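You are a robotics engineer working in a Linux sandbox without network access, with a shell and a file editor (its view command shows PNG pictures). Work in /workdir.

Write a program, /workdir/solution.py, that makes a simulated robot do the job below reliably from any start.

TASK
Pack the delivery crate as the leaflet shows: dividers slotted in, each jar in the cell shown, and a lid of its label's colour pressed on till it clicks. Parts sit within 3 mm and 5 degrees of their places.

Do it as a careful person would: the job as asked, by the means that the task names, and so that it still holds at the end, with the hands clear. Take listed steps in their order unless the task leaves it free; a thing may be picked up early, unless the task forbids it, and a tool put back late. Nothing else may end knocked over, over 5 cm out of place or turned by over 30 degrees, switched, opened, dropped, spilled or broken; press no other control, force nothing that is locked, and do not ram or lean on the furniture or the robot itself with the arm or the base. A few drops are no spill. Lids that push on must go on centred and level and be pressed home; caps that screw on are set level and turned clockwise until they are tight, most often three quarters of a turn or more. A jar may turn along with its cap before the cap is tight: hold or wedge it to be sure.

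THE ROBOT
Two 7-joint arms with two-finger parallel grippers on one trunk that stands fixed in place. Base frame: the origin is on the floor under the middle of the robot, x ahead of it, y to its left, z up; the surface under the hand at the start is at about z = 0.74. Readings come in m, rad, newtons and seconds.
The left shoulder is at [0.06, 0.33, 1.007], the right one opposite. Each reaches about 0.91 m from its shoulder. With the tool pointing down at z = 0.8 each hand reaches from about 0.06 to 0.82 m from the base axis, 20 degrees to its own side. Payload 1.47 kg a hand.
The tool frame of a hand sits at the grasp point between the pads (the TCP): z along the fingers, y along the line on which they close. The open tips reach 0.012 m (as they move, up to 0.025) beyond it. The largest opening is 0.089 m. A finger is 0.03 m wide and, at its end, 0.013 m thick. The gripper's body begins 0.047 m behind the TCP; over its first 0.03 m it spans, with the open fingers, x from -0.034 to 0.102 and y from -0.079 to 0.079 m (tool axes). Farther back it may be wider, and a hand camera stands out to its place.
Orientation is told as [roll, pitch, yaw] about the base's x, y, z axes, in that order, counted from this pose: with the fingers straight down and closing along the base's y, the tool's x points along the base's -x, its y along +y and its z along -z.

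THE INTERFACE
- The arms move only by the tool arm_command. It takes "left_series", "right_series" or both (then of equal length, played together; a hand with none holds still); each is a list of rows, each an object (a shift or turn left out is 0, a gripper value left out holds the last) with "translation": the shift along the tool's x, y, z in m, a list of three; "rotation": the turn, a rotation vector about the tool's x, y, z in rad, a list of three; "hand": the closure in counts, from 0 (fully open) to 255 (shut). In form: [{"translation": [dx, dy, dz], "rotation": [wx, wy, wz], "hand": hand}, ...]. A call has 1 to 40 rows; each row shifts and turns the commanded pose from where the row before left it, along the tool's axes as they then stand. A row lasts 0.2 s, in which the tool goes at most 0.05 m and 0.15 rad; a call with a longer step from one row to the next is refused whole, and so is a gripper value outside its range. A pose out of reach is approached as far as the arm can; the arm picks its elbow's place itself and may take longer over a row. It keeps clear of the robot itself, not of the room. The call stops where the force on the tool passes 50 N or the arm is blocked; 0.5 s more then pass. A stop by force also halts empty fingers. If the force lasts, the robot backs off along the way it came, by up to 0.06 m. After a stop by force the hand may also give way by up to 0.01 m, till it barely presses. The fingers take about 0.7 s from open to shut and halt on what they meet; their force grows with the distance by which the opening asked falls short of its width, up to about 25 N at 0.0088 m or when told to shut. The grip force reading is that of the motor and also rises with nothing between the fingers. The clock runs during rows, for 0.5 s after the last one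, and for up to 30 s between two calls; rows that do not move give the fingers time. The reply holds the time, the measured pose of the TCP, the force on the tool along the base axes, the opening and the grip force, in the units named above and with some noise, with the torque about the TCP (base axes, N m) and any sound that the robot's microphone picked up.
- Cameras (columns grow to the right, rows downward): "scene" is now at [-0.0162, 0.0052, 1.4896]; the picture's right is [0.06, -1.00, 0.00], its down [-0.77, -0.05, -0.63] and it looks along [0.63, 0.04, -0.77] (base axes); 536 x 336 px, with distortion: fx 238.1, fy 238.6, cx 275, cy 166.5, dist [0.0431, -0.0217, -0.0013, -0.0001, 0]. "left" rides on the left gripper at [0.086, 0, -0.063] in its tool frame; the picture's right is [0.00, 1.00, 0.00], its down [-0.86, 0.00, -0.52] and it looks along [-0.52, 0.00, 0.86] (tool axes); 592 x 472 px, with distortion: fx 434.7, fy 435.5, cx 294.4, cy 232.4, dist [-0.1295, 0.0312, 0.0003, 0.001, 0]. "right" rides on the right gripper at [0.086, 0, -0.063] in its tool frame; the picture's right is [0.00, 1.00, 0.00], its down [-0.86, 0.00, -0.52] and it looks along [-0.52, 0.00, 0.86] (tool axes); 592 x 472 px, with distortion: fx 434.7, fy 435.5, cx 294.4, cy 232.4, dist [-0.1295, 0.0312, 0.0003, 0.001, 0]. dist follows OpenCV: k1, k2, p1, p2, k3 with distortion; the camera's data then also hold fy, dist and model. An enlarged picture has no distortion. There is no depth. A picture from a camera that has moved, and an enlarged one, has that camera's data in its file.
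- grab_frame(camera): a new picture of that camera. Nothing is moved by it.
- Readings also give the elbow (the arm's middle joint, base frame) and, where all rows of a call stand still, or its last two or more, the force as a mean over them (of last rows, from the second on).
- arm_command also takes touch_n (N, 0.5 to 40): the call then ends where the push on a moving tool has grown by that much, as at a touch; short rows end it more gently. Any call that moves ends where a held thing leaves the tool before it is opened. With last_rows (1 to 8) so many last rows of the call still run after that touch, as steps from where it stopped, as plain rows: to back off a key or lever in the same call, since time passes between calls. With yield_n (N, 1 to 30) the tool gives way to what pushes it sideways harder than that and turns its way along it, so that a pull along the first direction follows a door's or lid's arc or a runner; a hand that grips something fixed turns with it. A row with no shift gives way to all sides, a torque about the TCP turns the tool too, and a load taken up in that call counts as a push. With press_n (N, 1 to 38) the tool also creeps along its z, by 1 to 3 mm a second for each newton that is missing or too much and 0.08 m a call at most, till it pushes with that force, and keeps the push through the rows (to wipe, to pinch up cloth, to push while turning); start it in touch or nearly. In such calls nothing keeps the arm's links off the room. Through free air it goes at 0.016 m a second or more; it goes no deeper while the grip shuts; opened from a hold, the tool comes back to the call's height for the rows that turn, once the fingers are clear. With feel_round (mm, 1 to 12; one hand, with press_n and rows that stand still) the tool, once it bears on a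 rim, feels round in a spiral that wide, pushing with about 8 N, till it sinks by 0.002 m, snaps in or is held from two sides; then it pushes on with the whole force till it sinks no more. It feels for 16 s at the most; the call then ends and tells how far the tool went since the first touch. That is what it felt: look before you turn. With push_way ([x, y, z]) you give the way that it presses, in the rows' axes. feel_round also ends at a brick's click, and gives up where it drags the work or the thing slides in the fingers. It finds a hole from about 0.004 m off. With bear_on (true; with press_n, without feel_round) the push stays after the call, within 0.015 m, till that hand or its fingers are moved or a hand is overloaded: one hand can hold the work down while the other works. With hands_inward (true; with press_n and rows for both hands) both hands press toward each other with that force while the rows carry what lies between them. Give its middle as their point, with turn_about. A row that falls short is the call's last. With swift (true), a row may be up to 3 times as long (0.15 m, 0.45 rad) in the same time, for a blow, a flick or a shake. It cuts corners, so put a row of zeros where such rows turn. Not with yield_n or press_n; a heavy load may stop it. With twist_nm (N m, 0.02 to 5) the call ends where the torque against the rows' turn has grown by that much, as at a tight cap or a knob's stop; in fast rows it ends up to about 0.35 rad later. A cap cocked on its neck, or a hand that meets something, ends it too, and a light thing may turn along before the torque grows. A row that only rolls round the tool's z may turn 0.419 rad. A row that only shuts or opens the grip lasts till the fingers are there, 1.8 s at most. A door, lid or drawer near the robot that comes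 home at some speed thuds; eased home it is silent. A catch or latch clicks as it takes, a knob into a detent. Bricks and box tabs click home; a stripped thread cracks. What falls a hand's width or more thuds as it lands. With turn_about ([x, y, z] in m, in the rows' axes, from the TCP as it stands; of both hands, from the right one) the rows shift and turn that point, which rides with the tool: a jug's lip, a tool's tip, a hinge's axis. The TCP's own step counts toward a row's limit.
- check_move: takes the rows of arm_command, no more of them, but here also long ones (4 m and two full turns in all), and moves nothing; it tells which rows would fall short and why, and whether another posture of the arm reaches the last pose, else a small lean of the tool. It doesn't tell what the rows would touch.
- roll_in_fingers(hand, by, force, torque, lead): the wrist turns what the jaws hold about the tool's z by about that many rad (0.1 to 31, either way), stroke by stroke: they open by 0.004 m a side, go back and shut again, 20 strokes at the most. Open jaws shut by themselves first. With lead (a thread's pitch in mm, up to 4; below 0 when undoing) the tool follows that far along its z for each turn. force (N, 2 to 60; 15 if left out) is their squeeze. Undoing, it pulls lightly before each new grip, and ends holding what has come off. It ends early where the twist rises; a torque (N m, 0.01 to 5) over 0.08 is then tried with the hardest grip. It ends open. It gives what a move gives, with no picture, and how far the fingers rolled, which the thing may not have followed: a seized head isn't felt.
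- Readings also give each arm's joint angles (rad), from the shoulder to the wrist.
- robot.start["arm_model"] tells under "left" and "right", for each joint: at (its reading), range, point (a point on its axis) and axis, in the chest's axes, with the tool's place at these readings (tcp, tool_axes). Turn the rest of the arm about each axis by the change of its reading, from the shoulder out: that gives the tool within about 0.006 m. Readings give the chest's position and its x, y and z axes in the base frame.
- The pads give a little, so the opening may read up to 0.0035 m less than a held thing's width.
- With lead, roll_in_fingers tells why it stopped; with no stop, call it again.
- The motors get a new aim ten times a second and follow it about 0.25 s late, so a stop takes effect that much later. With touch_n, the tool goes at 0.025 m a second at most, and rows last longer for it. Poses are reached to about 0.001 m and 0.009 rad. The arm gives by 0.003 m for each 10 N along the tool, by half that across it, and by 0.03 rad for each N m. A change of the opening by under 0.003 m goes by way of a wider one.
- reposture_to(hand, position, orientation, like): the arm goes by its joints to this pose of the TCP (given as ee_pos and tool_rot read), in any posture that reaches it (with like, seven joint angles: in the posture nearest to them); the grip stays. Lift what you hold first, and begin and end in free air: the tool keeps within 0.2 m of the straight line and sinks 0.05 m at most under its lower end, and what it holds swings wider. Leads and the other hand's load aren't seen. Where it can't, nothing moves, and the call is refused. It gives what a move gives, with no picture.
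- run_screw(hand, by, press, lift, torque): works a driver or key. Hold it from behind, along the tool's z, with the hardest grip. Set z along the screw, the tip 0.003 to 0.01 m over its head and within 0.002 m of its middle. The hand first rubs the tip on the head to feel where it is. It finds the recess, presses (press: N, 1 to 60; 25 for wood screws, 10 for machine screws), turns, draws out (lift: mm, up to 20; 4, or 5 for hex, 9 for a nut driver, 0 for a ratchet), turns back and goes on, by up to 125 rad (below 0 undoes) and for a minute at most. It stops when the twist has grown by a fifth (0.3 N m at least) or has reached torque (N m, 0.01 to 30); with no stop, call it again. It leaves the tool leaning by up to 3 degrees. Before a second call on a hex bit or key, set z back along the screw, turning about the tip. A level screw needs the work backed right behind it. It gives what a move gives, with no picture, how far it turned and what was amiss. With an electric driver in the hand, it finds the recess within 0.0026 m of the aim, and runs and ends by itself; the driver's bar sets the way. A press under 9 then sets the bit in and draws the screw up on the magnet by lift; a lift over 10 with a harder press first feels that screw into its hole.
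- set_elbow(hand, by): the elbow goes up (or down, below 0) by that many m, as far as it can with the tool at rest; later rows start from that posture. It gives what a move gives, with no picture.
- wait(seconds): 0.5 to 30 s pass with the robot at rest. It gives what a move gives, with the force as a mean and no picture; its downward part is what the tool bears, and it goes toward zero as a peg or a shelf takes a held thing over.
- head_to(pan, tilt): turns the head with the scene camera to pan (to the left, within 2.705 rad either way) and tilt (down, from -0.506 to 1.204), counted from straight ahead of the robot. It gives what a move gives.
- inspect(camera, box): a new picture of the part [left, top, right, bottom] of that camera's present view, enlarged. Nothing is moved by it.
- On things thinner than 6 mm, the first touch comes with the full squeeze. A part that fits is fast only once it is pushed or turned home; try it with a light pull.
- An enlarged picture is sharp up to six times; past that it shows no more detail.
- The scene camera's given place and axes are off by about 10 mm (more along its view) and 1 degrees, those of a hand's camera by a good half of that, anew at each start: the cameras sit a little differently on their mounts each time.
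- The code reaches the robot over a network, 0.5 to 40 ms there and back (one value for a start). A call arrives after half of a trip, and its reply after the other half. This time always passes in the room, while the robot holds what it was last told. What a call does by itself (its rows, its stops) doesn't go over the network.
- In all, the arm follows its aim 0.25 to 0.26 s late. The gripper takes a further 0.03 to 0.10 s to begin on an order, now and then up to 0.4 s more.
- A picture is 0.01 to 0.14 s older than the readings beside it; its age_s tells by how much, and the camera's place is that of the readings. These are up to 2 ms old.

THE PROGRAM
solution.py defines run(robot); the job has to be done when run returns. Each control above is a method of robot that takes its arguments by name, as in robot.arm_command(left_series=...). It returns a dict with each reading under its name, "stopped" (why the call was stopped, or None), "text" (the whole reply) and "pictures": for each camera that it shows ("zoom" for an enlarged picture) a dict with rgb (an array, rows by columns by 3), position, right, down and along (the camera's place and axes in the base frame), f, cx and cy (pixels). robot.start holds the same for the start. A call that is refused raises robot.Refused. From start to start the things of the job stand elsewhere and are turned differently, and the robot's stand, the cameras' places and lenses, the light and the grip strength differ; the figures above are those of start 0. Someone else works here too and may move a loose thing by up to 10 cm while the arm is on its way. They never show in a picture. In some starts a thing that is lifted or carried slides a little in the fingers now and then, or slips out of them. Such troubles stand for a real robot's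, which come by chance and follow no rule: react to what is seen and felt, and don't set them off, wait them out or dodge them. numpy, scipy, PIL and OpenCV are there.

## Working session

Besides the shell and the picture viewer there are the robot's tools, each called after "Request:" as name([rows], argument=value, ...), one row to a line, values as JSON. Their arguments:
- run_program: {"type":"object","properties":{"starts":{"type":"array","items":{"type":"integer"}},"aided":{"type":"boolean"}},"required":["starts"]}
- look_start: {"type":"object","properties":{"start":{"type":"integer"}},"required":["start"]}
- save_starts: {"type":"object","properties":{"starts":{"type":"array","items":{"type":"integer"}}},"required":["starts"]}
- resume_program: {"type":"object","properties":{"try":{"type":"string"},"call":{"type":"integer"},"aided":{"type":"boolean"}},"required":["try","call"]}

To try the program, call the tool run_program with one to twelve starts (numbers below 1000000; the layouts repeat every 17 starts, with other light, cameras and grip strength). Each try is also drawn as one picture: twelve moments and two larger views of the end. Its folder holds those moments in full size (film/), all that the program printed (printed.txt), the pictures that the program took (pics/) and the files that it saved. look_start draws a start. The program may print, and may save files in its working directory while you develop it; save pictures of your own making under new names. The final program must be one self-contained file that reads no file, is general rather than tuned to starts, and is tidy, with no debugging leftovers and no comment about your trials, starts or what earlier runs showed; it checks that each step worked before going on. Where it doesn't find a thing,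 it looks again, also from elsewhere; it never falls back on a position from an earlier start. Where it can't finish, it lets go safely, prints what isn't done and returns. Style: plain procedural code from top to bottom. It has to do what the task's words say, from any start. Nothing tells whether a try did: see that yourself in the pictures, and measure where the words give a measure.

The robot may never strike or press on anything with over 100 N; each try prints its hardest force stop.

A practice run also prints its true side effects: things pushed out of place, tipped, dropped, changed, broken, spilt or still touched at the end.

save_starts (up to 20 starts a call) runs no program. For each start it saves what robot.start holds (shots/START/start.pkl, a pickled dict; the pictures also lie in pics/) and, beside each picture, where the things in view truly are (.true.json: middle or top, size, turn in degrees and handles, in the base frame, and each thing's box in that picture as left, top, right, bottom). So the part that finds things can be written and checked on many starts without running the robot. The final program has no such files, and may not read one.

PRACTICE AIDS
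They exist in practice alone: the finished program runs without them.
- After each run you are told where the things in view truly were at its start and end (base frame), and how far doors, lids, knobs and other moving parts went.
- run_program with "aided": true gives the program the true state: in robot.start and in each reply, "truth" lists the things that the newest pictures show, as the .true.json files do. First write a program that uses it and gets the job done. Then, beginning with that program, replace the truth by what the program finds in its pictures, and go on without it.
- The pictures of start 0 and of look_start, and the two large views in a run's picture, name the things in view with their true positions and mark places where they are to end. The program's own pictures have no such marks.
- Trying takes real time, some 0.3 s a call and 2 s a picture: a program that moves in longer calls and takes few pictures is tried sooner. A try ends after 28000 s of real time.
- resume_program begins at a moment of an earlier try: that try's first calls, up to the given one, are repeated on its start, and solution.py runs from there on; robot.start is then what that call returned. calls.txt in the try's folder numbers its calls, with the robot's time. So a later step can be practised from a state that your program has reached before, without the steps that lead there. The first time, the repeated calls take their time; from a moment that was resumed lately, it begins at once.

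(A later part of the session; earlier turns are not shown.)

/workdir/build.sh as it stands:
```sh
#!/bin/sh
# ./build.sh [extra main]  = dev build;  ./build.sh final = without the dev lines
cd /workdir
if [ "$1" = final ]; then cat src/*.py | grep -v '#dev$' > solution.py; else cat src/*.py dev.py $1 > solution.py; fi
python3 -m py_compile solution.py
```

```bash
cd /workdir && cat src/60_track.py src/65_survey.py
```

```text
# ---------------------------------------------------------------- keeping track of things
# A thing is a dict with its kind and pose, its colour if it has one, and its place in the crate once it is packed.

def things_of(*kinds):
    return [thing for thing in known["things"] if thing["kind"] in kinds]


def loose(kind, colour):
    return [thing for thing in things_of(kind) if thing.get("colour") == colour and "place" not in thing]


def solids(near, *skip):
    """The boxes of the known things round a pose, which may hide what is there."""
    boxes = []
    for thing in known["things"]:
        kind = thing["kind"]
        pose = held_pose() if known["held"] and known["held"]["thing"] is thing else thing["pose"]
        if any(thing is other for other in skip) or (near is not None and apart(pose, near) > 0.2):
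            continue
        if kind == "leaflet":
            boxes.append(box(pose, (-LEAFLET_W / 2, 0, 0), (LEAFLET_W / 2, 0.002, LEAFLET_H)))
        elif kind == "crate":
            boxes += crate_boxes(pose)
        else:
            boxes += round_boxes(kind, pose) if kind in ROUND else divider_boxes(KINDS[kind]["length"], pose)
    return boxes


def move_crate(pose):
    """Notes the crate's new pose; what is packed goes with it."""
    change = pose @ inverse(known["crate"]["pose"])
    for thing in known["things"]:
        if thing is known["crate"] or "place" in thing:
            thing["pose"] = change @ thing["pose"]


def refit_crate(views):
    """Follows a small shift of the crate; the views must show it about where it was."""
    crate = known["crate"]
    pose, shares = refit(views, "wood", crate_shape, crate["pose"], [0.003, 0.003, 1e-5, 1e-5, 1e-5, 0.02],
                         solids(crate["pose"], crate), (8, 4, 2, 1.5))
    log('  crate', diff(pose, crate["pose"])[[0, 1, 5]], np.array(shares))  #dev
    if max(shares) < 0.6:
        raise Trouble("the crate is not where it was")
    move_crate(pose)


def seek_crate(view):
    """Finds the crate again, wherever it has been moved."""
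    try:
        refit_crate([view])
    except Trouble:
        pose, _ = find_crate(view)
        move_crate(pose @ flat(0, 0, 0, 0 if pose[:3, 0] @ known["crate"]["pose"][:3, 0] > 0 else np.pi))
        log('  CRATE NOW', six(known["crate"]["pose"]))  #dev
        refit_crate([view])


def refit_thing(views, thing, search=0.012):
    """Measures a standing thing; the views must show it about where it was."""
    kind, pose = thing["kind"], thing["pose"]
    name, shape, blockers = thing.get("colour", "any"), KINDS[kind]["shape"], solids(pose, thing)
    if kind in ROUND:
        settled = "place" in thing
        tilt = 0.05 if kind == "lid" and not settled else 1e-4
        spread = [0.004, 0.004, 1e-4 if settled else 0.002, tilt, tilt, 1e-4]
        pose, _ = best_match(views[0], name, shape, pose, around(pose, search, search / 12), blockers, 2.5)
    else:
        spread = [0.002, 0.002, 0.002, 0.003, 0.02, 0.01] if "place" in thing else [0.002, 0.002, 0.0002, 0.003, 0.001, 0.01]
    pose, shares = refit(views, name, shape, pose, spread, blockers, (6, 4, 2, 1.5))
    log('  thing', kind, diff(pose, thing["pose"]), np.array(shares), 'z %.1f' % (pose[2, 3] * 1e3))  #dev
    if max(shares) < (0.3 if kind == "jar" else 0.5 if kind == "lid" or views[0]["camera"] in SIDE else 0.72):
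        raise Trouble(f"the {kind} is not where it was")
    thing["pose"] = pose


def refit_held(views):
    """Measures how the held thing sits in the fingers, between which it may have slid or swung."""
    held = known["held"]
    thing, tool = held["thing"], tool_of(held["hand"])
    pose = tool @ held["hold"]
    name, shape, blockers = thing.get("colour", "any"), KINDS[thing["kind"]]["shape"], solids(pose, thing)
    spread = [0.003, 0.0003, 0.003, 0.002, 0.03, 0.003]
    best = refit(views, name, shape, pose, spread, blockers, (8, 4, 2, 1.5))
    if min(best[1]) < 0.7:
        steps = np.arange(-0.014, 0.0141, 0.001)
        pads = tool @ frame(UP * 0.012)
        slid = [pads @ frame((x, 0, z), rot((0, turn, 0))) @ inverse(pads) @ pose
                for x in steps for z in steps for turn in np.arange(-20, 21, 2) * DEG]
        start, _ = best_match(views[-1], name, shape, pose, slid, blockers, 2.0)
        other = refit(views, name, shape, start, spread, blockers)
        log('  slid?', six(inverse(pose) @ other[0]), np.array(other[1]), 'against', np.array(best[1]))  #dev
        if np.mean(other[1]) > np.mean(best[1]) + 0.05:
            best = other
    log('  held', six(inverse(pose) @ best[0]), np.array(best[1]))  #dev
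    if max(best[1]) < 0.3:
        raise Trouble(f"the {thing['kind']} cannot be made out in the fingers")
    held["hold"] = inverse(tool) @ best[0]


def misplacement(thing):
    """How far a packed thing is from its place, and by what angle it is tilted or turned."""
    miss = inverse(known["crate"]["pose"] @ thing["place"]) @ thing["pose"]
    turn = 0 if thing["kind"] in ROUND else abs(wrap(yaw_of(miss), np.pi))
    return np.linalg.norm(miss[:3, 3]), max(tilt_of(miss), turn)


def seek_divider(view, thing):
    """Finds a divider again that stands somewhere round its last pose."""
    pose, shape = thing["pose"], KINDS[thing["kind"]]["shape"]
    others = [other for other in things_of("long divider", "short divider") if other is not thing]
    lengthwise = [pose @ frame((x, y, 0)) for x in np.arange(-0.04, 0.04, 0.001) for y in (-0.001, 0, 0.001)]
    for nearby in (lengthwise, around(pose, 0.11, 0.002, np.arange(-6, 7, 3) * DEG)):
        free = [one for one in nearby if all(apart(one, other["pose"]) > 0.02 for other in others)]
        thing["pose"], _ = best_match(view, "any", shape, pose, free or [pose], solids(pose, thing), 1.0)
        try:
            return refit_thing([view], thing)
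        except Trouble:
            thing["pose"] = pose


def note_round(views):
    """Notes the loose jars and lids that the views show, in place of those known before."""
    held = known["held"] and known["held"]["thing"]
    known["things"] = [thing for thing in known["things"] if thing["kind"] not in ROUND or "place" in thing or thing is held]
    crate = known["crate"]["pose"]
    blockers = solids(None) + [box(crate, (-CRATE_L / 2, -CRATE_W / 2, 0), (CRATE_L / 2, CRATE_W / 2, CRATE_FLOOR + 0.002))]
    for kind in ROUND:
        for score, colour, pose in find_round(views, kind, TABLE + TRAY_FLOOR / 2, blockers):
            same = [thing for thing in things_of(kind) if thing["colour"] == colour]
            log('  found', kind, colour, '%.2f' % score, six(pose)[:2], len(same))  #dev
            if len(same) < 2 and all(apart(pose, thing["pose"]) > 0.04 for thing in things_of(*ROUND) if thing is not held):
                known["things"].append({"kind": kind, "colour": colour, "pose": pose})
                blockers += round_boxes(kind, pose) if kind == "jar" else []


# ---------------------------------------------------------------- looking round

def middle_zoom(robot, y=0.0):
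    return zoom(robot, (0.33, y - 0.27, TABLE), (0.80, y + 0.27, TABLE + 0.04))


def side_zoom(robot, hand):
    return zoom(robot, (0.38, 0.0, TABLE), (0.95, SIDE[hand] * 0.65, TABLE + 0.06))


def crate_zoom(robot):
    middle = known["crate"]["pose"][:3, 3]
    return zoom(robot, middle - (0.12, 0.165, 0), middle + (0.1, 0.165, 0.12))


def look_from(robot, hand, tool):
    travel(robot, hand, tool)
    play(robot, hand, rest(2))
    return look(robot, hand)


def measure_crate(robot, attempt):
    """Finds the crate and which way it faces, and sets the cameras right by looking at it from several sides."""
    known['tag'] = 'zc'  #dev
    aside = (0, -0.12, 0.12)[attempt % 3]
    first = middle_zoom(robot, aside)
    crate, share = find_crate(first)
    if share < 0.6:
        raise Trouble("the crate is not in sight")
    views = []
    known['tag'] = 'cal'  #dev
    for hand in SIDE:
        for yaw, lean, distance, x, y in ((90, 0, 0.33, 0, 0.03), (180, 0, 0.28, 0.045, -0.03), (180, 0, 0.28, -0.045, 0.03),
                                          (270, 0, 0.33, 0, 0), (200, 30, 0.27, 0, 0)):
            tool = viewpoint(hand, crate[:3, 3] + (x, SIDE[hand] * y, CRATE_H), yaw, lean, distance)
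            while stretch(hand, tool) > 0.635:
                tool = shifted(tool, (-0.007, SIDE[hand] * 0.007, 0))
            views.append(look_from(robot, hand, tool))
        park(robot, hand)
    known['tag'] = 'zc'  #dev
    views.append(middle_zoom(robot, aside))
    before, share = match_crate(first, crate, 0.012)
    if refit(views[-1:], "wood", crate_shape, before, [1e-4] * 6, reaches=(1.5,))[1][0] < 0.8 * share:
        raise Trouble("the crate was moved while it was being measured")
    crate, shares = calibrate(views, crate)
    log('cal', six(crate), np.array(shares))  #dev
    if np.median(shares) < 0.7:
        raise Trouble("the cameras do not agree about the crate")
    known["crate"]["pose"] = max((crate, crate @ flat(0, 0, 0, np.pi)), key=lambda pose: dots_on_front(views, pose))
    log('dots', dots_on_front(views, crate), dots_on_front(views, crate @ flat(0, 0, 0, np.pi)))  #dev


def read_leaflet(robot, attempt):
    """Reads from the leaflet's plan which colour goes into which cell."""
    known['tag'] = 'zf'  #dev
    if attempt == 0:
        found = find_plan(zoom(robot, (0.80, -0.30, TABLE), (0.98, 0.26, 0.98)))
    else:
        hand = "right" if attempt % 2 else "left"
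        found = find_plan(look_from(robot, hand, viewpoint(hand, np.array([0.86, 0.05 * attempt - 0.15, 0.78]), 170, 52, 0.33)))
        park(robot, hand)
    if found is None:
        raise Trouble("the leaflet's plan cannot be read")
    known["plan"] = found[0]
    known["things"].append({"kind": "leaflet", "pose": found[1]})
    log('plan', found[0], six(found[1]))  #dev


def find_dividers(robot, attempt):
    """Finds the four dividers in their rack."""
    known['tag'] = 'zc'  #dev
    rack, share = find_rack(middle_zoom(robot, known["crate"]["pose"][1, 3] + (0, -0.12, 0.12)[attempt % 3]))
    log('rack', six(rack), share)  #dev
    if share < 0.5:
        raise Trouble("the dividers are not in sight")
    known["things"] += [{"kind": kind, "pose": pose} for kind, pose in rack_places(rack)]


def survey(robot, attempt):
    """Finds the crate and every loose part anew; with each attempt the hands look from other places."""
    for hand in SIDE:
        park(robot, hand)
    known['tag'] = 'zc'  #dev
    views = [middle_zoom(robot, known["crate"]["pose"][1, 3])]
    seek_crate(views[0])
    if known["held"]:
        return
    for thing in loose("long divider", None) + loose("short divider", None):
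        seek_divider(views[0], thing)
    known['tag'] = 'zs'  #dev
    views += [side_zoom(robot, hand) for hand in SIDE]
    known['tag'] = 'side'  #dev
    for hand in SIDE:
        for x, y, yaw, lean in (((0.52, 0.36, 90, 0), (0.70, 0.30, 90, 0)), ((0.50, 0.30, 180, 0), (0.76, 0.25, 170, 50)),
                                ((0.55, 0.25, 270, 0), (0.72, 0.05, 135, 40)))[attempt % 3]:
            views.append(look_from(robot, hand, viewpoint(hand, np.array([x, SIDE[hand] * y, 0.78]), yaw, lean, 0.36)))
        park(robot, hand)
    note_round(views)


def free_spots(robot):
    """Poses on open, even ground among the known things, the roomiest first."""
    places = np.array([thing["pose"][:3, 3] for thing in things_of("crate", "long divider", "short divider", *ROUND)])
    known["extent"] = np.vstack([known["extent"], places])
    grid, cell = level_grid((0.3, -0.65), (0.85, 0.65), 0.002, TABLE + TRAY_FLOOR / 2), 0.002
    free = np.zeros(grid.shape[:2], bool)
    for hand in SIDE:
        borders, seen = find_borders(side_zoom(robot, hand), grid, solids(None))
        free |= seen & ~ndimage.binary_opening(borders, np.ones((2, 2)))
    room = ndimage.distance_transform_edt(free) * cell
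    room *= ((grid > known["extent"].min(0)) & (grid < known["extent"].max(0)))[..., :2].all(-1)
    room *= (np.abs(apply(inverse(known["crate"]["pose"]), grid)[..., :2]) > (CRATE_L / 2, CRATE_W / 2)).any(-1)
    peaks = np.argwhere((room == ndimage.maximum_filter(room, 15)) & (room > 0.034))
    return [frame(grid[row, column]) for row, column in sorted(peaks, key=lambda peak: -room[tuple(peak)])]
```

```bash
cd /workdir && cat src/70_steps.py src/80_run.py dev.py
```

```text
# ---------------------------------------------------------------- handling

def examine(robot, hand, thing, yaw):
    """The picture of a thing from a hand's camera, which goes to a good place for it."""
    tool = choose_viewpoint(hand, thing, yaw)
    if tool is None:
        raise Trouble(f"the {thing['kind']} is out of reach")
    set_opening(robot, hand, 0.089)
    return look_from(robot, hand, tool)


def grip(robot, hand, thing, tool):
    """Closes the fingers on a standing thing, after a last look at it from just above."""
    kind, grasp = KINDS[thing["kind"]], inverse(upright(thing["pose"])) @ tool
    log('grasp', thing["kind"], thing.get("colour"), hand, six(tool)[:3], 'lean %.0f yaw %.0f' % (np.linalg.norm(tip_and_yaw(hand, tool)[0]) / DEG, tip_and_yaw(hand, tool)[1] / DEG))  #dev
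    travel(robot, hand, shifted(tool, UP * RISE))
    set_opening(robot, hand, kind["take"])
    touched = feel_to(robot, hand, tool[:3, 3] + UP * 0.045, 2, 0.005)
    known['tag'] = 'hover'  #dev
    if thing["kind"] != "jar" or tool[2, 2] < -0.9:
        refit_thing([look(robot, hand)], thing, 0.006)
    tool = upright(thing["pose"]) @ grasp
    settle(robot, hand, shifted(tool, UP * 0.042), 0.001, 2)
    touched = touched or lower(robot, hand, tool[2, 3] + 0.012, 2, 0.004) or lower(robot, hand, tool[2, 3], 2, 0.0015)
    if touched and tool_of(hand)[2, 3] > tool[2, 3] + 0.003:
        tips = apply(tool_of(hand), [(0, s * (kind["take"] / 2 + 0.007), finger_reach(kind["take"])) for s in (-1, 1)])
        known["borders"] = np.vstack([known["borders"], tips])
        raise Trouble("the fingers met something")
    width = set_opening(robot, hand, 0)
    log('  shut', diff(tool_of(hand), tool)[:3], touched, st(hand))  #dev
    if not -0.005 < width - kind["width"] < 0.003:
        raise Trouble(f"the fingers did not close on the {thing['kind']}")
    hold = inverse(tool_of(hand)) @ thing["pose"]
    up = unit(hold[:3, 2] * (1, 0, 1))
    known["held"] = {"hand": hand, "thing": thing, "from": upright(thing["pose"]),
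                     "hold": frame(hold[:3, 3] * (1, 0, 1), np.c_[np.cross((0, 1, 0), up), (0, 1, 0), up])}


def pick(robot, kind, colour, goal):
    """Lifts a loose thing of a kind and colour, if possible with a grasp that can put it at the goal."""
    def grasp_for(thing):
        merit, hand, tool = choose_grasp(thing, goal)
        if hand is None:
            merit, hand, tool = choose_grasp(thing)
            merit -= 0.02
        return merit - 0.03 * sum(apart(thing["pose"], pose) < 0.02 for pose in known["tried"]), hand, tool, thing

    things = loose(kind, colour)
    if not things:
        raise Trouble(f"no loose {kind} for it is in sight")
    _, hand, tool, thing = max(map(grasp_for, things), key=lambda option: option[0])
    if hand is not None:
        known["tried"].append(thing["pose"])
        known['tag'] = 'view'  #dev
        view = examine(robot, hand, thing, tip_and_yaw(hand, tool)[1])
        refit_thing([view], thing)
        if kind == "lid":
            note_borders(view, thing)
        _, hand, tool, _ = grasp_for(thing)
    if hand is None:
        raise Trouble(f"there is no way to grip the {kind}")
    grip(robot, hand, thing, tool)
    known["tried"].pop()
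    lift(robot, hand, RISE)
    return thing


def note_borders(view, lid):
    """Notes the rims and borders round a lid, on which a finger could come down."""
    middle = lid["pose"][:3, 3]
    grid = level_grid(middle - 0.07, middle + 0.07, 0.0015, TABLE + 0.008)
    borders, _ = find_borders(view, grid, round_boxes("lid", lid["pose"]))
    borders &= np.linalg.norm(grid[..., :2] - middle[:2], axis=-1) > LID_R + 0.012
    known["borders"] = np.vstack([known["borders"], grid[::2, ::2][borders[::2, ::2]] + UP * 0.004])


def carry(robot, goal):
    """Carries the held thing to above a goal, and returns the turn with which it is to be set there."""
    tool = choose_placing(goal)
    if tool is None:
        raise Trouble("there is no room for the hand")
    travel(robot, known["held"]["hand"], shifted(tool, UP * goal_rise(goal)))
    return inverse(goal) @ tool @ known["held"]["hold"]


def tool_for(pose):
    """The tool pose at which the held thing has a pose."""
    return pose @ inverse(known["held"]["hold"])


def let_go(robot, place=None):
    """Opens the fingers, notes the thing as packed if it has reached its place, and lifts the hand clear."""
    hand, thing = known["held"]["hand"], known["held"]["thing"]
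    thing["pose"], known["held"] = upright(held_pose()), None
    if place is not None:
        thing["place"], thing["pose"][2, 3] = place, TABLE + place[2, 3]
    set_opening(robot, hand, KINDS[thing["kind"]]["leave"])
    lift(robot, hand, goal_rise(thing["pose"]) + 0.005)


def set_down(robot, tool, doubt):
    """Lowers the held thing till it stands; the ground must be met within the doubt of the tool's height."""
    hand = known["held"]["hand"]
    early = lower(robot, hand, tool[2, 3] + doubt + 0.002, 2, 0.004)
    if not early:
        settle(robot, hand, shifted(tool, UP * (doubt + 0.002)))
    stands = not early and lower(robot, hand, tool[2, 3] - doubt - 0.004, 3, 0.001)
    log('  down', diff(tool_of(hand), tool), early, stands, st(hand)[-60:])  #dev
    if not stands:
        raise Trouble("it did not come to stand where it should")


def set_aside(robot, goal):
    """Stands the held thing on a free spot from where it can be taken to the goal with another grasp."""
    hand, thing = known["held"]["hand"], known["held"]["thing"]
    for one in SIDE:
        park(robot, one)
    known['tag'] = 'free'  #dev
    for spot in free_spots(robot):
        thing["pose"] = spot
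        if choose_placing(spot) is not None and choose_grasp(thing, goal)[1] is not None:
            log('aside', six(spot))  #dev
            tool = tool_for(spot @ carry(robot, spot))
            set_down(robot, tool, 0.012)
            let_go(robot)
            thing["pose"][2, 3] = spot[2, 3]
            return
    raise Trouble(f"the {hand} hand finds no spot to set the {thing['kind']} down")


def slot_in(robot, place):
    """Lowers the held divider into its slots; where it catches, it is measured again and tried a little aside."""
    hand, thing, crate = known["held"]["hand"], known["held"]["thing"], known["crate"]
    along = 0.0
    for attempt, aside in enumerate((0, 0, 0.0005, -0.0005, 0.001, -0.001)):
        if attempt:
            # Over the crate's far half the scene camera sees it side-on.
            show = shifted(crate["pose"], (0.03, 0, 0.06))
            lower(robot, hand, tool_for(show @ carry(robot, show))[2, 3], 2, 0.005)
            known['tag'] = 'faceon'  #dev
            refit_held([look(robot, hand), crate_zoom(robot)])
            lift(robot, hand, 0.05)
        turn = carry(robot, crate["pose"] @ place)
        entry = (CRATE_H - CRATE_FLOOR if thing["kind"] == "long divider" else HIGH) + 0.0025
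        feel_to(robot, hand, tool_for(crate["pose"] @ place @ turn)[:3, 3] + UP * (entry + 0.008), 2, 0.005)
        known['tag'] = 'over'  #dev
        views = [look(robot, hand), crate_zoom(robot)]
        refit_crate(views)
        _h = known["held"]["hold"]; log('  (own)', *[(six(inverse(held_pose()) @ p), np.array(q)) for p, q in [refit(views, "any", KINDS[thing["kind"]]["shape"], held_pose(), [0.003, 0.0003, 0.003, 0.002, 0.03, 0.003], solids(held_pose(), thing))]][0])  #dev
        # A short divider has to meet the long one's notch as well as its own slots.
        play_of = [(inverse(crate["pose"]) @ other["pose"])[:3, 3] * (0.4, 0.4, 0) for other in things_of("long divider") if other is not thing]
        tool = tool_for(crate["pose"] @ shifted(place, np.clip(sum(play_of, np.zeros(3)), -0.0004, 0.0004)) @ turn @ frame((along, aside, 0)))
        settle(robot, hand, shifted(tool, UP * entry))
        log('  try', along, aside, diff(tool_of(hand), tool))  #dev
        for height, force in ((0.038, 2), (0.024, 2.5), (0.016, 2.5), (0.005, 4)):
            caught = all(lower(robot, hand, tool[2, 3] + height, force, 0.0012) for _ in range(2))
            play(robot, hand, rest(4))
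            twist = known["reading"][hand + "_torque"] @ held_pose()[:3, 1]
            log('   at', height, diff(tool_of(hand), tool)[:3], caught, '%.2f' % twist, st(hand)[10:45])  #dev
            if caught or abs(twist) > 0.12:
                along += 0.0005 * np.sign(twist) * (abs(twist) > 0.12)
                break
        else:
            stands = lower(robot, hand, tool[2, 3] - 0.012, 6, 0.001)
            log('   floor', diff(tool_of(hand), tool)[:3], stands)  #dev
            if stands and tool_of(hand)[2, 3] < tool[2, 3] + 0.003:
                return let_go(robot, place)
        lift(robot, hand, tool[2, 3] + 0.1 - tool_of(hand)[2, 3])
    raise Trouble("the divider did not go into its slots")


def stand_in(robot, place):
    """Stands the held jar in the middle of its cell."""
    hand, crate = known["held"]["hand"], known["crate"]
    turn = carry(robot, crate["pose"] @ place)
    known['tag'] = 'over'  #dev
    views = [crate_zoom(robot), look(robot, hand)]
    refit_held(views)
    refit_crate(views)
    tool = tool_for(crate["pose"] @ place @ turn)
    move(robot, hand, shifted(tool, UP * 0.1))
    if lower(robot, hand, tool[2, 3] + 0.052, 2, 0.005):
        raise Trouble("something is in the jar's way")
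    known['tag'] = 'near'  #dev
    refit_crate([look(robot, hand), crate_zoom(robot)])
    tool = tool_for(crate["pose"] @ place @ turn)
    settle(robot, hand, shifted(tool, UP * 0.05), 0.001, 2)
    set_down(robot, tool, 0.005)
    let_go(robot, place)


def press_on(robot, place):
    """Sets the held lid level on the middle of its jar and presses it home."""
    hand = known["held"]["hand"]
    jar = next(jar for jar in things_of("jar") if "place" in jar and apart(jar["place"], place) < 0.01)
    seat = frame(UP * LID_SEAT)
    turn = carry(robot, jar["pose"] @ seat)
    known['tag'] = 'over'  #dev
    views = [crate_zoom(robot), look(robot, hand)]
    refit_held(views[1:])
    refit_crate(views)
    refit_thing(views[::-1], jar, 0.006)
    tool = tool_for(jar["pose"] @ seat @ turn)
    settle(robot, hand, shifted(tool, UP * 0.03), 0.001, 1)
    if lower(robot, hand, tool[2, 3] + 0.017, 2, 0.003):
        raise Trouble("something is in the lid's way")
    settle(robot, hand, shifted(tool, UP * 0.016))
    known["heard"] = ""
    for force in (2, 12, 24):
        lower(robot, hand, tool[2, 3] - 0.012, force, 0.001)
        log('  press', force, diff(tool_of(hand), tool), st(hand)[-60:])  #dev
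        if force > 2 and "snap" in known["heard"]:
            return let_go(robot, place)
        if tool_of(hand)[2, 3] > tool[2, 3] + 0.006:
            break
    raise Trouble("the lid did not click")


def confirm(robot, hand, thing):
    """Measures a packed thing in its place, and eases it over if it is not well within its limits."""
    for last in (False, False, True):
        known['tag'] = 'after'  #dev
        views = [examine(robot, hand, thing, tip_and_yaw(hand, tool_of(hand))[1]), crate_zoom(robot)]
        refit_crate(views)
        refit_thing(views, thing)
        far, angle = misplacement(thing)
        log('PLACED', thing["kind"], thing.get("colour"), six(inverse(known["crate"]["pose"] @ thing["place"]) @ thing["pose"])[:5], '%.1f %.1f' % (far * 1e3, angle / DEG))  #dev
        if far < (0.003 if last else 0.002) and angle < 3 * DEG:
            return
        _, hand, tool = choose_grasp(thing, known["crate"]["pose"] @ thing["place"])
        if last or hand is None:
            break
        grip(robot, hand, thing, tool)
        goal = flat(*(known["crate"]["pose"] @ thing["place"])[:3, 3], yaw_of(held_pose()))
        if thing["kind"] not in ROUND:
            goal = goal @ flat(0, 0, 0, wrap(yaw_of(known["crate"]["pose"] @ thing["place"]) - yaw_of(goal), np.pi))
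        lift(robot, hand, 0.005)
        set_down(robot, tool_for(goal), 0.003)
        let_go(robot, thing["place"])
    raise Trouble(f"the {thing['kind']} does not sit in its place")


# ---------------------------------------------------------------- the job

def back_off(robot):
    """After a step that failed, opens empty fingers that are shut and lifts the hands over everything."""
    for hand in SIDE:
        holds = known["held"] and known["held"]["hand"] == hand
        lowest = held_pose()[2, 3] if holds else tool_of(hand)[2, 3] - 0.025
        width = known["reading"][hand + "_width"]
        if not holds and known["reading"][hand + "_grip_force"] > 10:
            set_opening(robot, hand, width + 0.012)
        if lowest < TABLE + RISE - 0.01:
            lift(robot, hand, TABLE + RISE - lowest)


def keep_trying(robot, step, tries):
    """Does a step till it works; it is told how often it has failed."""
    for attempt in range(tries):
        try:
            if attempt:
                back_off(robot)
            return step(robot, attempt)
        except Trouble as trouble:
            log('TROUBLE', trouble, known["reading"]["stopped"], known["heard"][-20:])  #dev
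            reason = trouble
    raise reason


def pack(robot, attempt, kind, colour, place):
    """Brings one part to its place in the crate and makes sure that it sits there."""
    if attempt:
        survey(robot, attempt - 1)
    thing = next((thing for thing in things_of(kind) if thing.get("place") is place), None)
    if thing is None:
        goal = known["crate"]["pose"] @ place
        for _ in range(3):
            thing = known["held"]["thing"] if known["held"] else pick(robot, kind, colour, goal)
            if choose_placing(goal) is not None or kind not in ROUND:
                break
            set_aside(robot, goal)
        else:
            raise Trouble("no grasp reaches its place")
        known["hand"] = known["held"]["hand"]
        {"jar": stand_in, "lid": press_on}.get(kind, slot_in)(robot, place)
    confirm(robot, known["hand"], thing)


def leaflet_steps():
    """The parts in the leaflet's order, as (name, kind, colour, place in the crate)."""
    steps = [("the long divider", "long divider", None, flat(0, 0, CRATE_FLOOR))]
    steps += [(f"short divider {k + 1}", "short divider", None, flat((k - 1) * PITCH, 0, CRATE_FLOOR, np.pi / 2)) for k in range(3)]
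    for row, name in enumerate(("back", "front")):
        cells = [(known["plan"][4 * row + k], flat((k - 1.5) * PITCH, (0.5 - row) * PITCH, CRATE_FLOOR)) for k in range(4)]
        # Each hand begins with the cell farthest from it: the jars come from the left, the lids from the right.
        cells.sort(key=lambda cell: (known["crate"]["pose"] @ cell[1])[1, 3])
        steps += [(f"the {name} row's {colour} jar", "jar", colour, place) for colour, place in cells]
        steps += [(f"the {name} row's {colour} lid", "lid", colour, shifted(place, UP * LID_SEAT)) for colour, place in cells[::-1]]
    return steps


def check_all(robot, attempt):
    """Looks over the packed crate once more, and sees to every lid that is not plainly in its place."""
    survey_hand = known["hand"]
    for hand in SIDE:
        park(robot, hand)
    seek_crate(middle_zoom(robot, known["crate"]["pose"][1, 3]))
    known['tag'] = 'end'  #dev
    view = crate_zoom(robot)
    refit_crate([view])
    for lid in [lid for lid in things_of("lid") if "place" in lid]:
        refit_thing([view], lid)
        log('FINAL', lid["colour"], six(inverse(known["crate"]["pose"] @ lid["place"]) @ lid["pose"])[:3])  #dev
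        if misplacement(lid)[0] > 0.0022:
            confirm(robot, survey_hand, lid)


def withdraw(robot, attempt):
    """Puts back what is still held and parks both hands."""
    back_off(robot)
    if known["held"]:
        hand, origin = known["held"]["hand"], known["held"]["from"]
        if attempt == 0:
            origin = origin @ carry(robot, origin)
        lower(robot, hand, tool_for(origin)[2, 3] - 0.02, 3, 0.002)
        let_go(robot)
    for hand in SIDE:
        park(robot, hand)


def run(robot):
    robot = Spy(robot)  #dev
    crate = {"kind": "crate", "pose": np.eye(4)}
    known.update(reading=robot.start, heard="", held=None, hand="right", crate=crate, things=[crate], tried=[],
                 borders=np.zeros((0, 3)), extent=np.zeros((0, 3)), offset={hand: np.zeros(6) for hand in SIDE},
                 mount={camera: np.zeros(6) for camera in ("left", "right", "scene")})
    for camera in known["mount"]:
        known["scene"] = make_view(robot.start["pictures"][camera], camera, robot.start)
    to_do = ["the dividers", "the jars", "the lids"]
    try:
        keep_trying(robot, withdraw, 2)
        for step in (measure_crate, read_leaflet, find_dividers, survey):
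            keep_trying(robot, step, 5)
        steps = leaflet_steps()
        to_do = [step[0] for step in steps] + ["the last check"]
        for _, kind, colour, place in steps:
            checkpoint(len(to_do))  #dev
            if DEV_GO_ON and not dev_step(robot, kind, colour, place): continue  #dev
            if not DEV_GO_ON: keep_trying(robot, functools.partial(pack, kind=kind, colour=colour, place=place), 7)  #dev
            to_do.pop(0)
        keep_trying(robot, check_all, 3)
        print("The crate is packed.")
    except Trouble as trouble:
        print(f"Stopped because {trouble}. Not done: {', '.join(to_do)}.")
    finally:  #dev
        dump()  #dev
    try:
        keep_trying(robot, withdraw, 3)
    except Trouble as trouble:
        print(f"The hands are not parked because {trouble}.")
import pickle, time, base64
SHOTS = []; STATES = {}
LOG = open('log.txt', 'w')
NC = [0]; TRUTH = [None]
def log(*a):
    print('%6.1f #%d' % (known['reading']['clock'], NC[0]), *a, file=LOG, flush=True)
np.set_printoptions(precision=2, suppress=True, linewidth=200)
_mv = make_view
def make_view(picture, camera, reading):
    v = _mv(picture, camera, reading)
    v['n'] = len(SHOTS)
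    SHOTS.append((picture, camera, {k: x for k, x in reading.items() if k not in ('pictures', 'text')}, known.get('tag'), snap(), TRUTH[0], NC[0]))
    return v
def snap():
    return pickle.dumps({k: x for k, x in known.items() if k not in ('reading', 'scene', 'robot')})
def checkpoint(name):
    STATES[NC[0]] = (name, snap())
def dump():
    pickle.dump(SHOTS, open('shots.pkl', 'wb')); pickle.dump(STATES, open('states.pkl', 'wb'))
def six(p):
    return np.r_[p[:3, 3] * 1e3, rotvec(p[:3, :3]) / DEG]
def diff(a, b):
    return np.r_[(a[:3, 3] - b[:3, 3]) * 1e3, rotvec(a[:3, :3] @ b[:3, :3].T) / DEG]
TEXT = open('text.txt', 'w')
class Spy:
    def __init__(s, r): s.r = r; s.start = r.start; s.Refused = r.Refused
    def __getattr__(s, n):
        def f(**k):
            NC[0] += 1
            o = getattr(s.r, n)(**k)
            print('#%d' % NC[0], n, {a: (len(b) if 'series' in a else b) for a, b in k.items()}, '\n', o['text'] if n not in ('grab_frame', 'inspect') else '', file=TEXT, flush=True)
            if 'truth' in o and n in ('inspect', 'grab_frame'): TRUTH[0] = o['truth']
            return o
        return f
def st(h):
    r = known['reading']
    return 'stop=%s F=%s T=%s w=%.1f g=%.0f %s' % (r['stopped'], r.get(h + '_mean force', r[h + '_contact_force']), r[h + '_torque'], r[h + '_width'] * 1e3, r[h + '_grip_force'], {k: x for k, x in r.items() if 'sound' in k or 'felt' in k or 'heard' in k} or '')
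DEV_GO_ON = True
def dev_step(robot, kind, colour, place):
    try:
        if kind == 'lid' and not any('place' in j and apart(j['place'], place) < 0.01 for j in things_of('jar')): return False
        keep_trying(robot, functools.partial(pack, kind=kind, colour=colour, place=place), 3); return True
    except Trouble as e:
        print('FAILED', kind, colour, e); log('FAILED', kind, colour, e); keep_trying(robot, withdraw, 3); return False
```

```bash
cd /workdir && ./build.sh
```

```text
(no output)
```

Request:
run_program(starts=[34,35,36,38,39,48], aided=true)

```text
start 34: the program ran to its end; ended at 1951 s after 1080 calls; force stops 0; side effects: none; picture: runs/014_start34/film.png
truly, at the start (base frame, m): delivery crate middle [0.499, -0.06, 0.759], turned -90.0 degrees; long divider middle [0.646, -0.05, 0.767], turned -90.0 degrees; short divider middle [0.682, -0.05, 0.767], turned -90.0 degrees; short divider middle [0.718, -0.05, 0.767], turned -90.0 degrees; short divider middle [0.754, -0.05, 0.767], turned -90.0 degrees; yellow label jar middle [0.735, 0.366, 0.783], turned 79.0 degrees; red label jar middle [0.486, 0.28, 0.783], turned 96.0 degrees; green label jar middle [0.714, 0.077, 0.779], turned -83.0 degrees; blue label jar middle [0.674, 0.47, 0.779], turned -47.0 degrees; green label jar middle [0.61, 0.278, 0.783], turned 160.0 degrees; yellow label jar middle [0.7, 0.265, 0.783], turned -65.0 degrees; blue label jar middle [0.71, 0.186, 0.783], turned -95.0 degrees; red label jar middle [0.455, 0.449, 0.779], turned 95.0 degrees; yellow jar lid middle [0.471, -0.337, 0.751], turned -179.0 degrees; red jar lid middle [0.702, -0.188, 0.747], turned 75.0 degrees; green jar lid middle [0.626, -0.301, 0.751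], turned -6.0 degrees
truly, at the end (base frame, m): delivery crate middle [0.499, -0.057, 0.759], turned -91.0 degrees; long divider middle [0.499, -0.057, 0.769], turned -91.0 degrees; short divider middle [0.5, 0.013, 0.769], turned 179.0 degrees; short divider middle [0.499, -0.057, 0.769], turned 179.0 degrees; short divider middle [0.497, -0.127, 0.769], turned 179.0 degrees; yellow label jar middle [0.465, -0.022, 0.787], turned -4.0 degrees; red label jar middle [0.461, -0.161, 0.787], turned 95.0 degrees; green label jar middle [0.47, 0.043, 0.787], turned -81.0 degrees; blue label jar middle [0.533, -0.163, 0.787], turned -48.0 degrees; green label jar middle [0.532, -0.094, 0.787], turned 160.0 degrees; yellow label jar middle [0.535, 0.048, 0.787], turned -65.0 degrees; blue label jar middle [0.462, -0.091, 0.787], turned -97.0 degrees; red label jar middle [0.534, -0.024, 0.787], turned 94.0 degrees; yellow jar lid middle [0.475, -0.357, 0.751], turned -127.0 degrees; red jar lid middle [0.534, -0.024, 0.822], turned 83.0 degrees; green jar lid middle [0.637, -0.346, 0.751], turned -22.0 degrees
FAILED jar blue the jar is not where it was
FAILED jar green the jar is not where it was
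FAILED lid green the lid did not click
FAILED lid yellow there is no room for the hand
FAILED lid blue the fingers met something
The crate is packed.

start 35: the program ran to its end; ended at 2165 s after 1271 calls; force stops 0; side effects: none; picture: runs/014_start35/film.png
truly, at the start (base frame, m): delivery crate middle [0.52, -0.05, 0.759], turned -90.0 degrees; long divider middle [0.638, -0.045, 0.767], turned -93.0 degrees; short divider middle [0.674, -0.047, 0.767], turned -93.0 degrees; short divider middle [0.71, -0.049, 0.767], turned -93.0 degrees; short divider middle [0.746, -0.051, 0.767], turned -93.0 degrees; yellow label jar middle [0.737, 0.171, 0.783], turned 13.0 degrees; red label jar middle [0.48, 0.343, 0.783], turned -117.0 degrees; green label jar middle [0.812, 0.011, 0.779], turned -168.0 degrees; blue label jar middle [0.469, 0.185, 0.783], turned 88.0 degrees; green label jar middle [0.684, 0.277, 0.783], turned -101.0 degrees; yellow label jar middle [0.7, 0.368, 0.783], turned 126.0 degrees; blue label jar middle [0.51, 0.48, 0.779], turned 140.0 degrees; red label jar middle [0.685, 0.473, 0.779], turned -23.0 degrees; yellow jar lid middle [0.494, -0.432, 0.751], turned -85.0 degrees; red jar lid middle [0.747, -0.186, 0.747], turned 57.0 degrees; green jar lid middle [0.726, -0.4, 0.751], turned 27.0 degrees
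truly, at the end (base frame, m): delivery crate middle [0.521, -0.051, 0.759], turned -90.0 degrees; long divider middle [0.521, -0.051, 0.769], turned -90.0 degrees; short divider middle [0.52, 0.019, 0.769], turned -180.0 degrees; short divider middle [0.521, -0.051, 0.769], turned -179.0 degrees; short divider middle [0.521, -0.122, 0.769], turned -180.0 degrees; yellow label jar middle [0.485, -0.017, 0.787], turned 95.0 degrees; red label jar middle [0.556, -0.015, 0.787], turned -117.0 degrees; green label jar middle [0.492, 0.048, 0.787], turned -174.0 degrees; blue label jar middle [0.556, -0.155, 0.787], turned 58.0 degrees; green label jar middle [0.557, -0.085, 0.787], turned -123.0 degrees; yellow label jar middle [0.554, 0.055, 0.787], turned 125.0 degrees; blue label jar middle [0.485, -0.087, 0.787], turned -130.0 degrees; red label jar middle [0.487, -0.157, 0.787], turned -15.0 degrees; yellow jar lid middle [0.554, 0.055, 0.822], turned -47.0 degrees; red jar lid middle [0.487, -0.157, 0.822], turned 125.0 degrees; green jar lid middle [0.557, -0.085, 0.822], turned 118.0 degrees
FAILED jar blue the jar is not where it was
FAILED jar green the jar is not where it was
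FAILED lid green the jar is not where it was
FAILED lid blue the jar is not where it was
The crate is packed.

start 36: the program ran to its end; ended at 1840 s after 1058 calls; force stops 0; side effects: none; picture: runs/014_start36/film.png
truly, at the start (base frame, m): delivery crate middle [0.509, -0.009, 0.759], turned -91.0 degrees; long divider middle [0.64, 0.013, 0.767], turned -83.0 degrees; short divider middle [0.676, 0.017, 0.767], turned -83.0 degrees; short divider middle [0.712, 0.021, 0.767], turned -83.0 degrees; short divider middle [0.747, 0.026, 0.767], turned -83.0 degrees; yellow label jar middle [0.597, 0.4, 0.783], turned 58.0 degrees; red label jar middle [0.69, 0.401, 0.783], turned 93.0 degrees; green label jar middle [0.916, 0.236, 0.779], turned 174.0 degrees; blue label jar middle [0.496, 0.219, 0.783], turned -4.0 degrees; green label jar middle [0.453, 0.478, 0.779], turned 57.0 degrees; yellow label jar middle [0.7, 0.315, 0.783], turned -65.0 degrees; blue label jar middle [0.6, 0.231, 0.783], turned -115.0 degrees; red label jar middle [0.522, 0.312, 0.783], turned 92.0 degrees; yellow jar lid middle [0.5, -0.315, 0.751], turned -90.0 degrees; red jar lid middle [0.603, -0.234, 0.751], turned -138.0 degrees; green jar lid middle [0.719, -0.512, 0.747], turned -25.0 degrees
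truly, at the end (base frame, m): delivery crate middle [0.507, -0.01, 0.759], turned -91.0 degrees; long divider middle [0.507, -0.011, 0.769], turned -91.0 degrees; short divider middle [0.508, 0.06, 0.769], turned -1.0 degrees; short divider middle [0.507, -0.01, 0.769], turned -1.0 degrees; short divider middle [0.506, -0.081, 0.769], turned -1.0 degrees; yellow label jar middle [0.543, 0.093, 0.787], turned 56.0 degrees; red label jar middle [0.471, -0.114, 0.787], turned 92.0 degrees; green label jar middle [0.468, 0.102, 0.787], turned 159.0 degrees; blue label jar middle [0.541, -0.116, 0.787], turned -4.0 degrees; green label jar middle [0.543, -0.045, 0.787], turned 55.0 degrees; yellow label jar middle [0.473, 0.026, 0.787], turned -66.0 degrees; blue label jar middle [0.466, -0.051, 0.787], turned -115.0 degrees; red label jar middle [0.543, 0.024, 0.787], turned 91.0 degrees; yellow jar lid middle [0.543, 0.093, 0.822], turned -61.0 degrees; red jar lid middle [0.543, 0.024, 0.822], turned -139.0 degrees; green jar lid middle [0.723, -0.51, 0.747], turned -40.0 degrees
FAILED jar blue the jar is not where it was
FAILED jar green the jar is not where it was
FAILED lid green the jar is not where it was
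FAILED lid yellow the crate is not where it was
FAILED lid blue the lid did not click
The crate is packed.

start 38: the program ran to its end; ended at 1759 s after 1012 calls; force stops 0; side effects: none; picture: runs/014_start38/film.png
truly, at the start (base frame, m): delivery crate middle [0.52, -0.05, 0.759], turned -90.0 degrees; long divider middle [0.637, -0.04, 0.767], turned -89.0 degrees; short divider middle [0.673, -0.039, 0.767], turned -89.0 degrees; short divider middle [0.709, -0.039, 0.767], turned -89.0 degrees; short divider middle [0.745, -0.038, 0.767], turned -89.0 degrees; yellow label jar middle [0.715, 0.476, 0.779], turned 48.0 degrees; red label jar middle [0.493, 0.366, 0.783], turned 89.0 degrees; green label jar middle [0.716, 0.261, 0.783], turned -93.0 degrees; blue label jar middle [0.526, 0.16, 0.783], turned 148.0 degrees; green label jar middle [0.587, 0.31, 0.783], turned -162.0 degrees; yellow label jar middle [0.814, 0.094, 0.779], turned 74.0 degrees; blue label jar middle [0.611, 0.159, 0.783], turned -56.0 degrees; red label jar middle [0.5, 0.265, 0.783], turned -90.0 degrees; yellow jar lid middle [0.503, -0.352, 0.751], turned 143.0 degrees; red jar lid middle [0.761, -0.183, 0.747], turned 109.0 degrees; green jar lid middle [0.665, -0.275, 0.751], turned 40.0 degrees
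truly, at the end (base frame, m): delivery crate middle [0.52, -0.05, 0.759], turned -90.0 degrees; long divider middle [0.519, -0.05, 0.769], turned -90.0 degrees; short divider middle [0.52, 0.019, 0.769], turned -180.0 degrees; short divider middle [0.52, -0.05, 0.769], turned 180.0 degrees; short divider middle [0.52, -0.121, 0.769], turned 180.0 degrees; yellow label jar middle [0.554, 0.055, 0.787], turned 46.0 degrees; red label jar middle [0.555, -0.016, 0.787], turned 89.0 degrees; green label jar middle [0.49, 0.048, 0.787], turned -94.0 degrees; blue label jar middle [0.554, -0.156, 0.787], turned 177.0 degrees; green label jar middle [0.555, -0.086, 0.787], turned -162.0 degrees; yellow label jar middle [0.484, -0.015, 0.787], turned 73.0 degrees; blue label jar middle [0.484, -0.085, 0.787], turned -56.0 degrees; red label jar middle [0.484, -0.154, 0.787], turned -82.0 degrees; yellow jar lid middle [0.554, 0.055, 0.822], turned 171.0 degrees; red jar lid middle [0.484, -0.154, 0.822], turned -11.0 degrees; green jar lid middle [0.666, -0.274, 0.751], turned 137.0 degrees
FAILED lid green the lid did not click
FAILED jar green the fingers met something
FAILED lid green the jar is not where it was
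FAILED lid blue the jar is not where it was
The crate is packed.

start 39: the program ran to its end; ended at 1868 s after 1027 calls; force stops 0; side effects: none; picture: runs/014_start39/film.png
truly, at the start (base frame, m): delivery crate middle [0.467, 0.041, 0.759], turned -88.0 degrees; long divider middle [0.587, 0.051, 0.767], turned -87.0 degrees; short divider middle [0.623, 0.053, 0.767], turned -87.0 degrees; short divider middle [0.659, 0.055, 0.767], turned -87.0 degrees; short divider middle [0.695, 0.057, 0.767], turned -87.0 degrees; yellow label jar middle [0.82, 0.325, 0.779], turned -124.0 degrees; red label jar middle [0.521, 0.364, 0.783], turned -99.0 degrees; green label jar middle [0.77, 0.139, 0.779], turned 91.0 degrees; blue label jar middle [0.643, 0.347, 0.783], turned 88.0 degrees; green label jar middle [0.457, 0.462, 0.783], turned -66.0 degrees; yellow label jar middle [0.593, 0.451, 0.783], turned -176.0 degrees; blue label jar middle [0.55, 0.26, 0.783], turned 74.0 degrees; red label jar middle [0.685, 0.564, 0.779], turned -26.0 degrees; yellow jar lid middle [0.429, -0.191, 0.751], turned -67.0 degrees; red jar lid middle [0.759, -0.116, 0.747], turned -30.0 degrees; green jar lid middle [0.494, -0.453, 0.747], turned -137.0 degrees
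truly, at the end (base frame, m): delivery crate middle [0.467, 0.041, 0.759], turned -88.0 degrees; long divider middle [0.468, 0.04, 0.769], turned -88.0 degrees; short divider middle [0.465, 0.11, 0.769], turned 2.0 degrees; short divider middle [0.66, 0.079, 0.763], turned -80.0 degrees; short divider middle [0.467, 0.04, 0.769], turned 2.0 degrees; yellow label jar middle [0.432, 0.074, 0.787], turned -160.0 degrees; red label jar middle [0.5, 0.077, 0.787], turned -97.0 degrees; green label jar middle [0.435, 0.139, 0.787], turned 83.0 degrees; blue label jar middle [0.506, -0.063, 0.787], turned 87.0 degrees; green label jar middle [0.504, 0.007, 0.787], turned -55.0 degrees; yellow label jar middle [0.498, 0.148, 0.787], turned -173.0 degrees; blue label jar middle [0.44, -0.001, 0.787], turned 78.0 degrees; red label jar middle [0.436, -0.066, 0.787], turned -24.0 degrees; yellow jar lid middle [0.498, 0.148, 0.822], turned -118.0 degrees; red jar lid middle [0.436, -0.066, 0.822], turned 2.0 degrees; green jar lid middle [0.494, -0.453, 0.747], turned -137.0 degrees
FAILED short divider None the short divider is not where it was
FAILED lid green the jar is not where it was
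FAILED jar blue the fingers met something
FAILED jar green the jar is not where it was
FAILED lid green the jar is not where it was
FAILED lid blue the jar is not where it was
The crate is packed.

start 48: the program ran to its end; ended at 2049 s after 1120 calls; force stops 0; side effects: none; picture: runs/014_start48/film.png
truly, at the start (base frame, m): delivery crate middle [0.499, 0.017, 0.759], turned 89.0 degrees; long divider middle [0.638, 0.007, 0.767], turned -85.0 degrees; short divider middle [0.673, 0.01, 0.767], turned -85.0 degrees; short divider middle [0.709, 0.013, 0.767], turned -85.0 degrees; short divider middle [0.745, 0.016, 0.767], turned -85.0 degrees; yellow label jar middle [0.593, 0.347, 0.783], turned -163.0 degrees; red label jar middle [0.5, 0.399, 0.783], turned -90.0 degrees; green label jar middle [0.681, 0.209, 0.783], turned 163.0 degrees; blue label jar middle [0.737, 0.327, 0.783], turned 128.0 degrees; green label jar middle [0.596, 0.482, 0.779], turned 152.0 degrees; yellow label jar middle [0.76, 0.138, 0.779], turned -78.0 degrees; blue label jar middle [0.591, 0.218, 0.783], turned -64.0 degrees; red label jar middle [0.479, 0.28, 0.783], turned 66.0 degrees; yellow jar lid middle [0.5, -0.315, 0.751], turned -90.0 degrees; red jar lid middle [0.7, -0.231, 0.751], turned -90.0 degrees; green jar lid middle [0.646, -0.449, 0.752], turned 0.0 degrees
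truly, at the end (base frame, m): delivery crate middle [0.5, 0.022, 0.759], turned 89.0 degrees; long divider middle [0.5, 0.023, 0.769], turned -91.0 degrees; short divider middle [0.499, -0.048, 0.769], turned 179.0 degrees; short divider middle [0.501, 0.022, 0.769], turned -1.0 degrees; short divider middle [0.502, 0.092, 0.769], turned -1.0 degrees; yellow label jar middle [0.463, -0.082, 0.787], turned -126.0 degrees; red label jar middle [0.538, 0.125, 0.787], turned 6.0 degrees; green label jar middle [0.679, 0.209, 0.783], turned -174.0 degrees; blue label jar middle [0.536, 0.058, 0.787], turned 127.0 degrees; green label jar middle [0.472, 0.053, 0.787], turned 150.0 degrees; yellow label jar middle [0.534, -0.014, 0.787], turned -72.0 degrees; blue label jar middle [0.467, 0.126, 0.787], turned -63.0 degrees; red label jar middle [0.465, -0.013, 0.787], turned 65.0 degrees; yellow jar lid middle [0.486, -0.264, 0.772], turned -86.0 degrees; red jar lid middle [0.719, -0.193, 0.788], turned -146.0 degrees; green jar lid middle [0.631, -0.379, 0.752], turned -2.0 degrees
FAILED jar blue the jar is not where it was
FAILED lid green the fingers met something
FAILED lid red the lid is not where it was
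FAILED jar green it did not come to stand where it should
FAILED jar blue the jar is not where it was
FAILED lid red the lid is not where it was
FAILED lid blue the lid is not where it was
FAILED lid yellow the lid is not where it was
The crate is packed.
```

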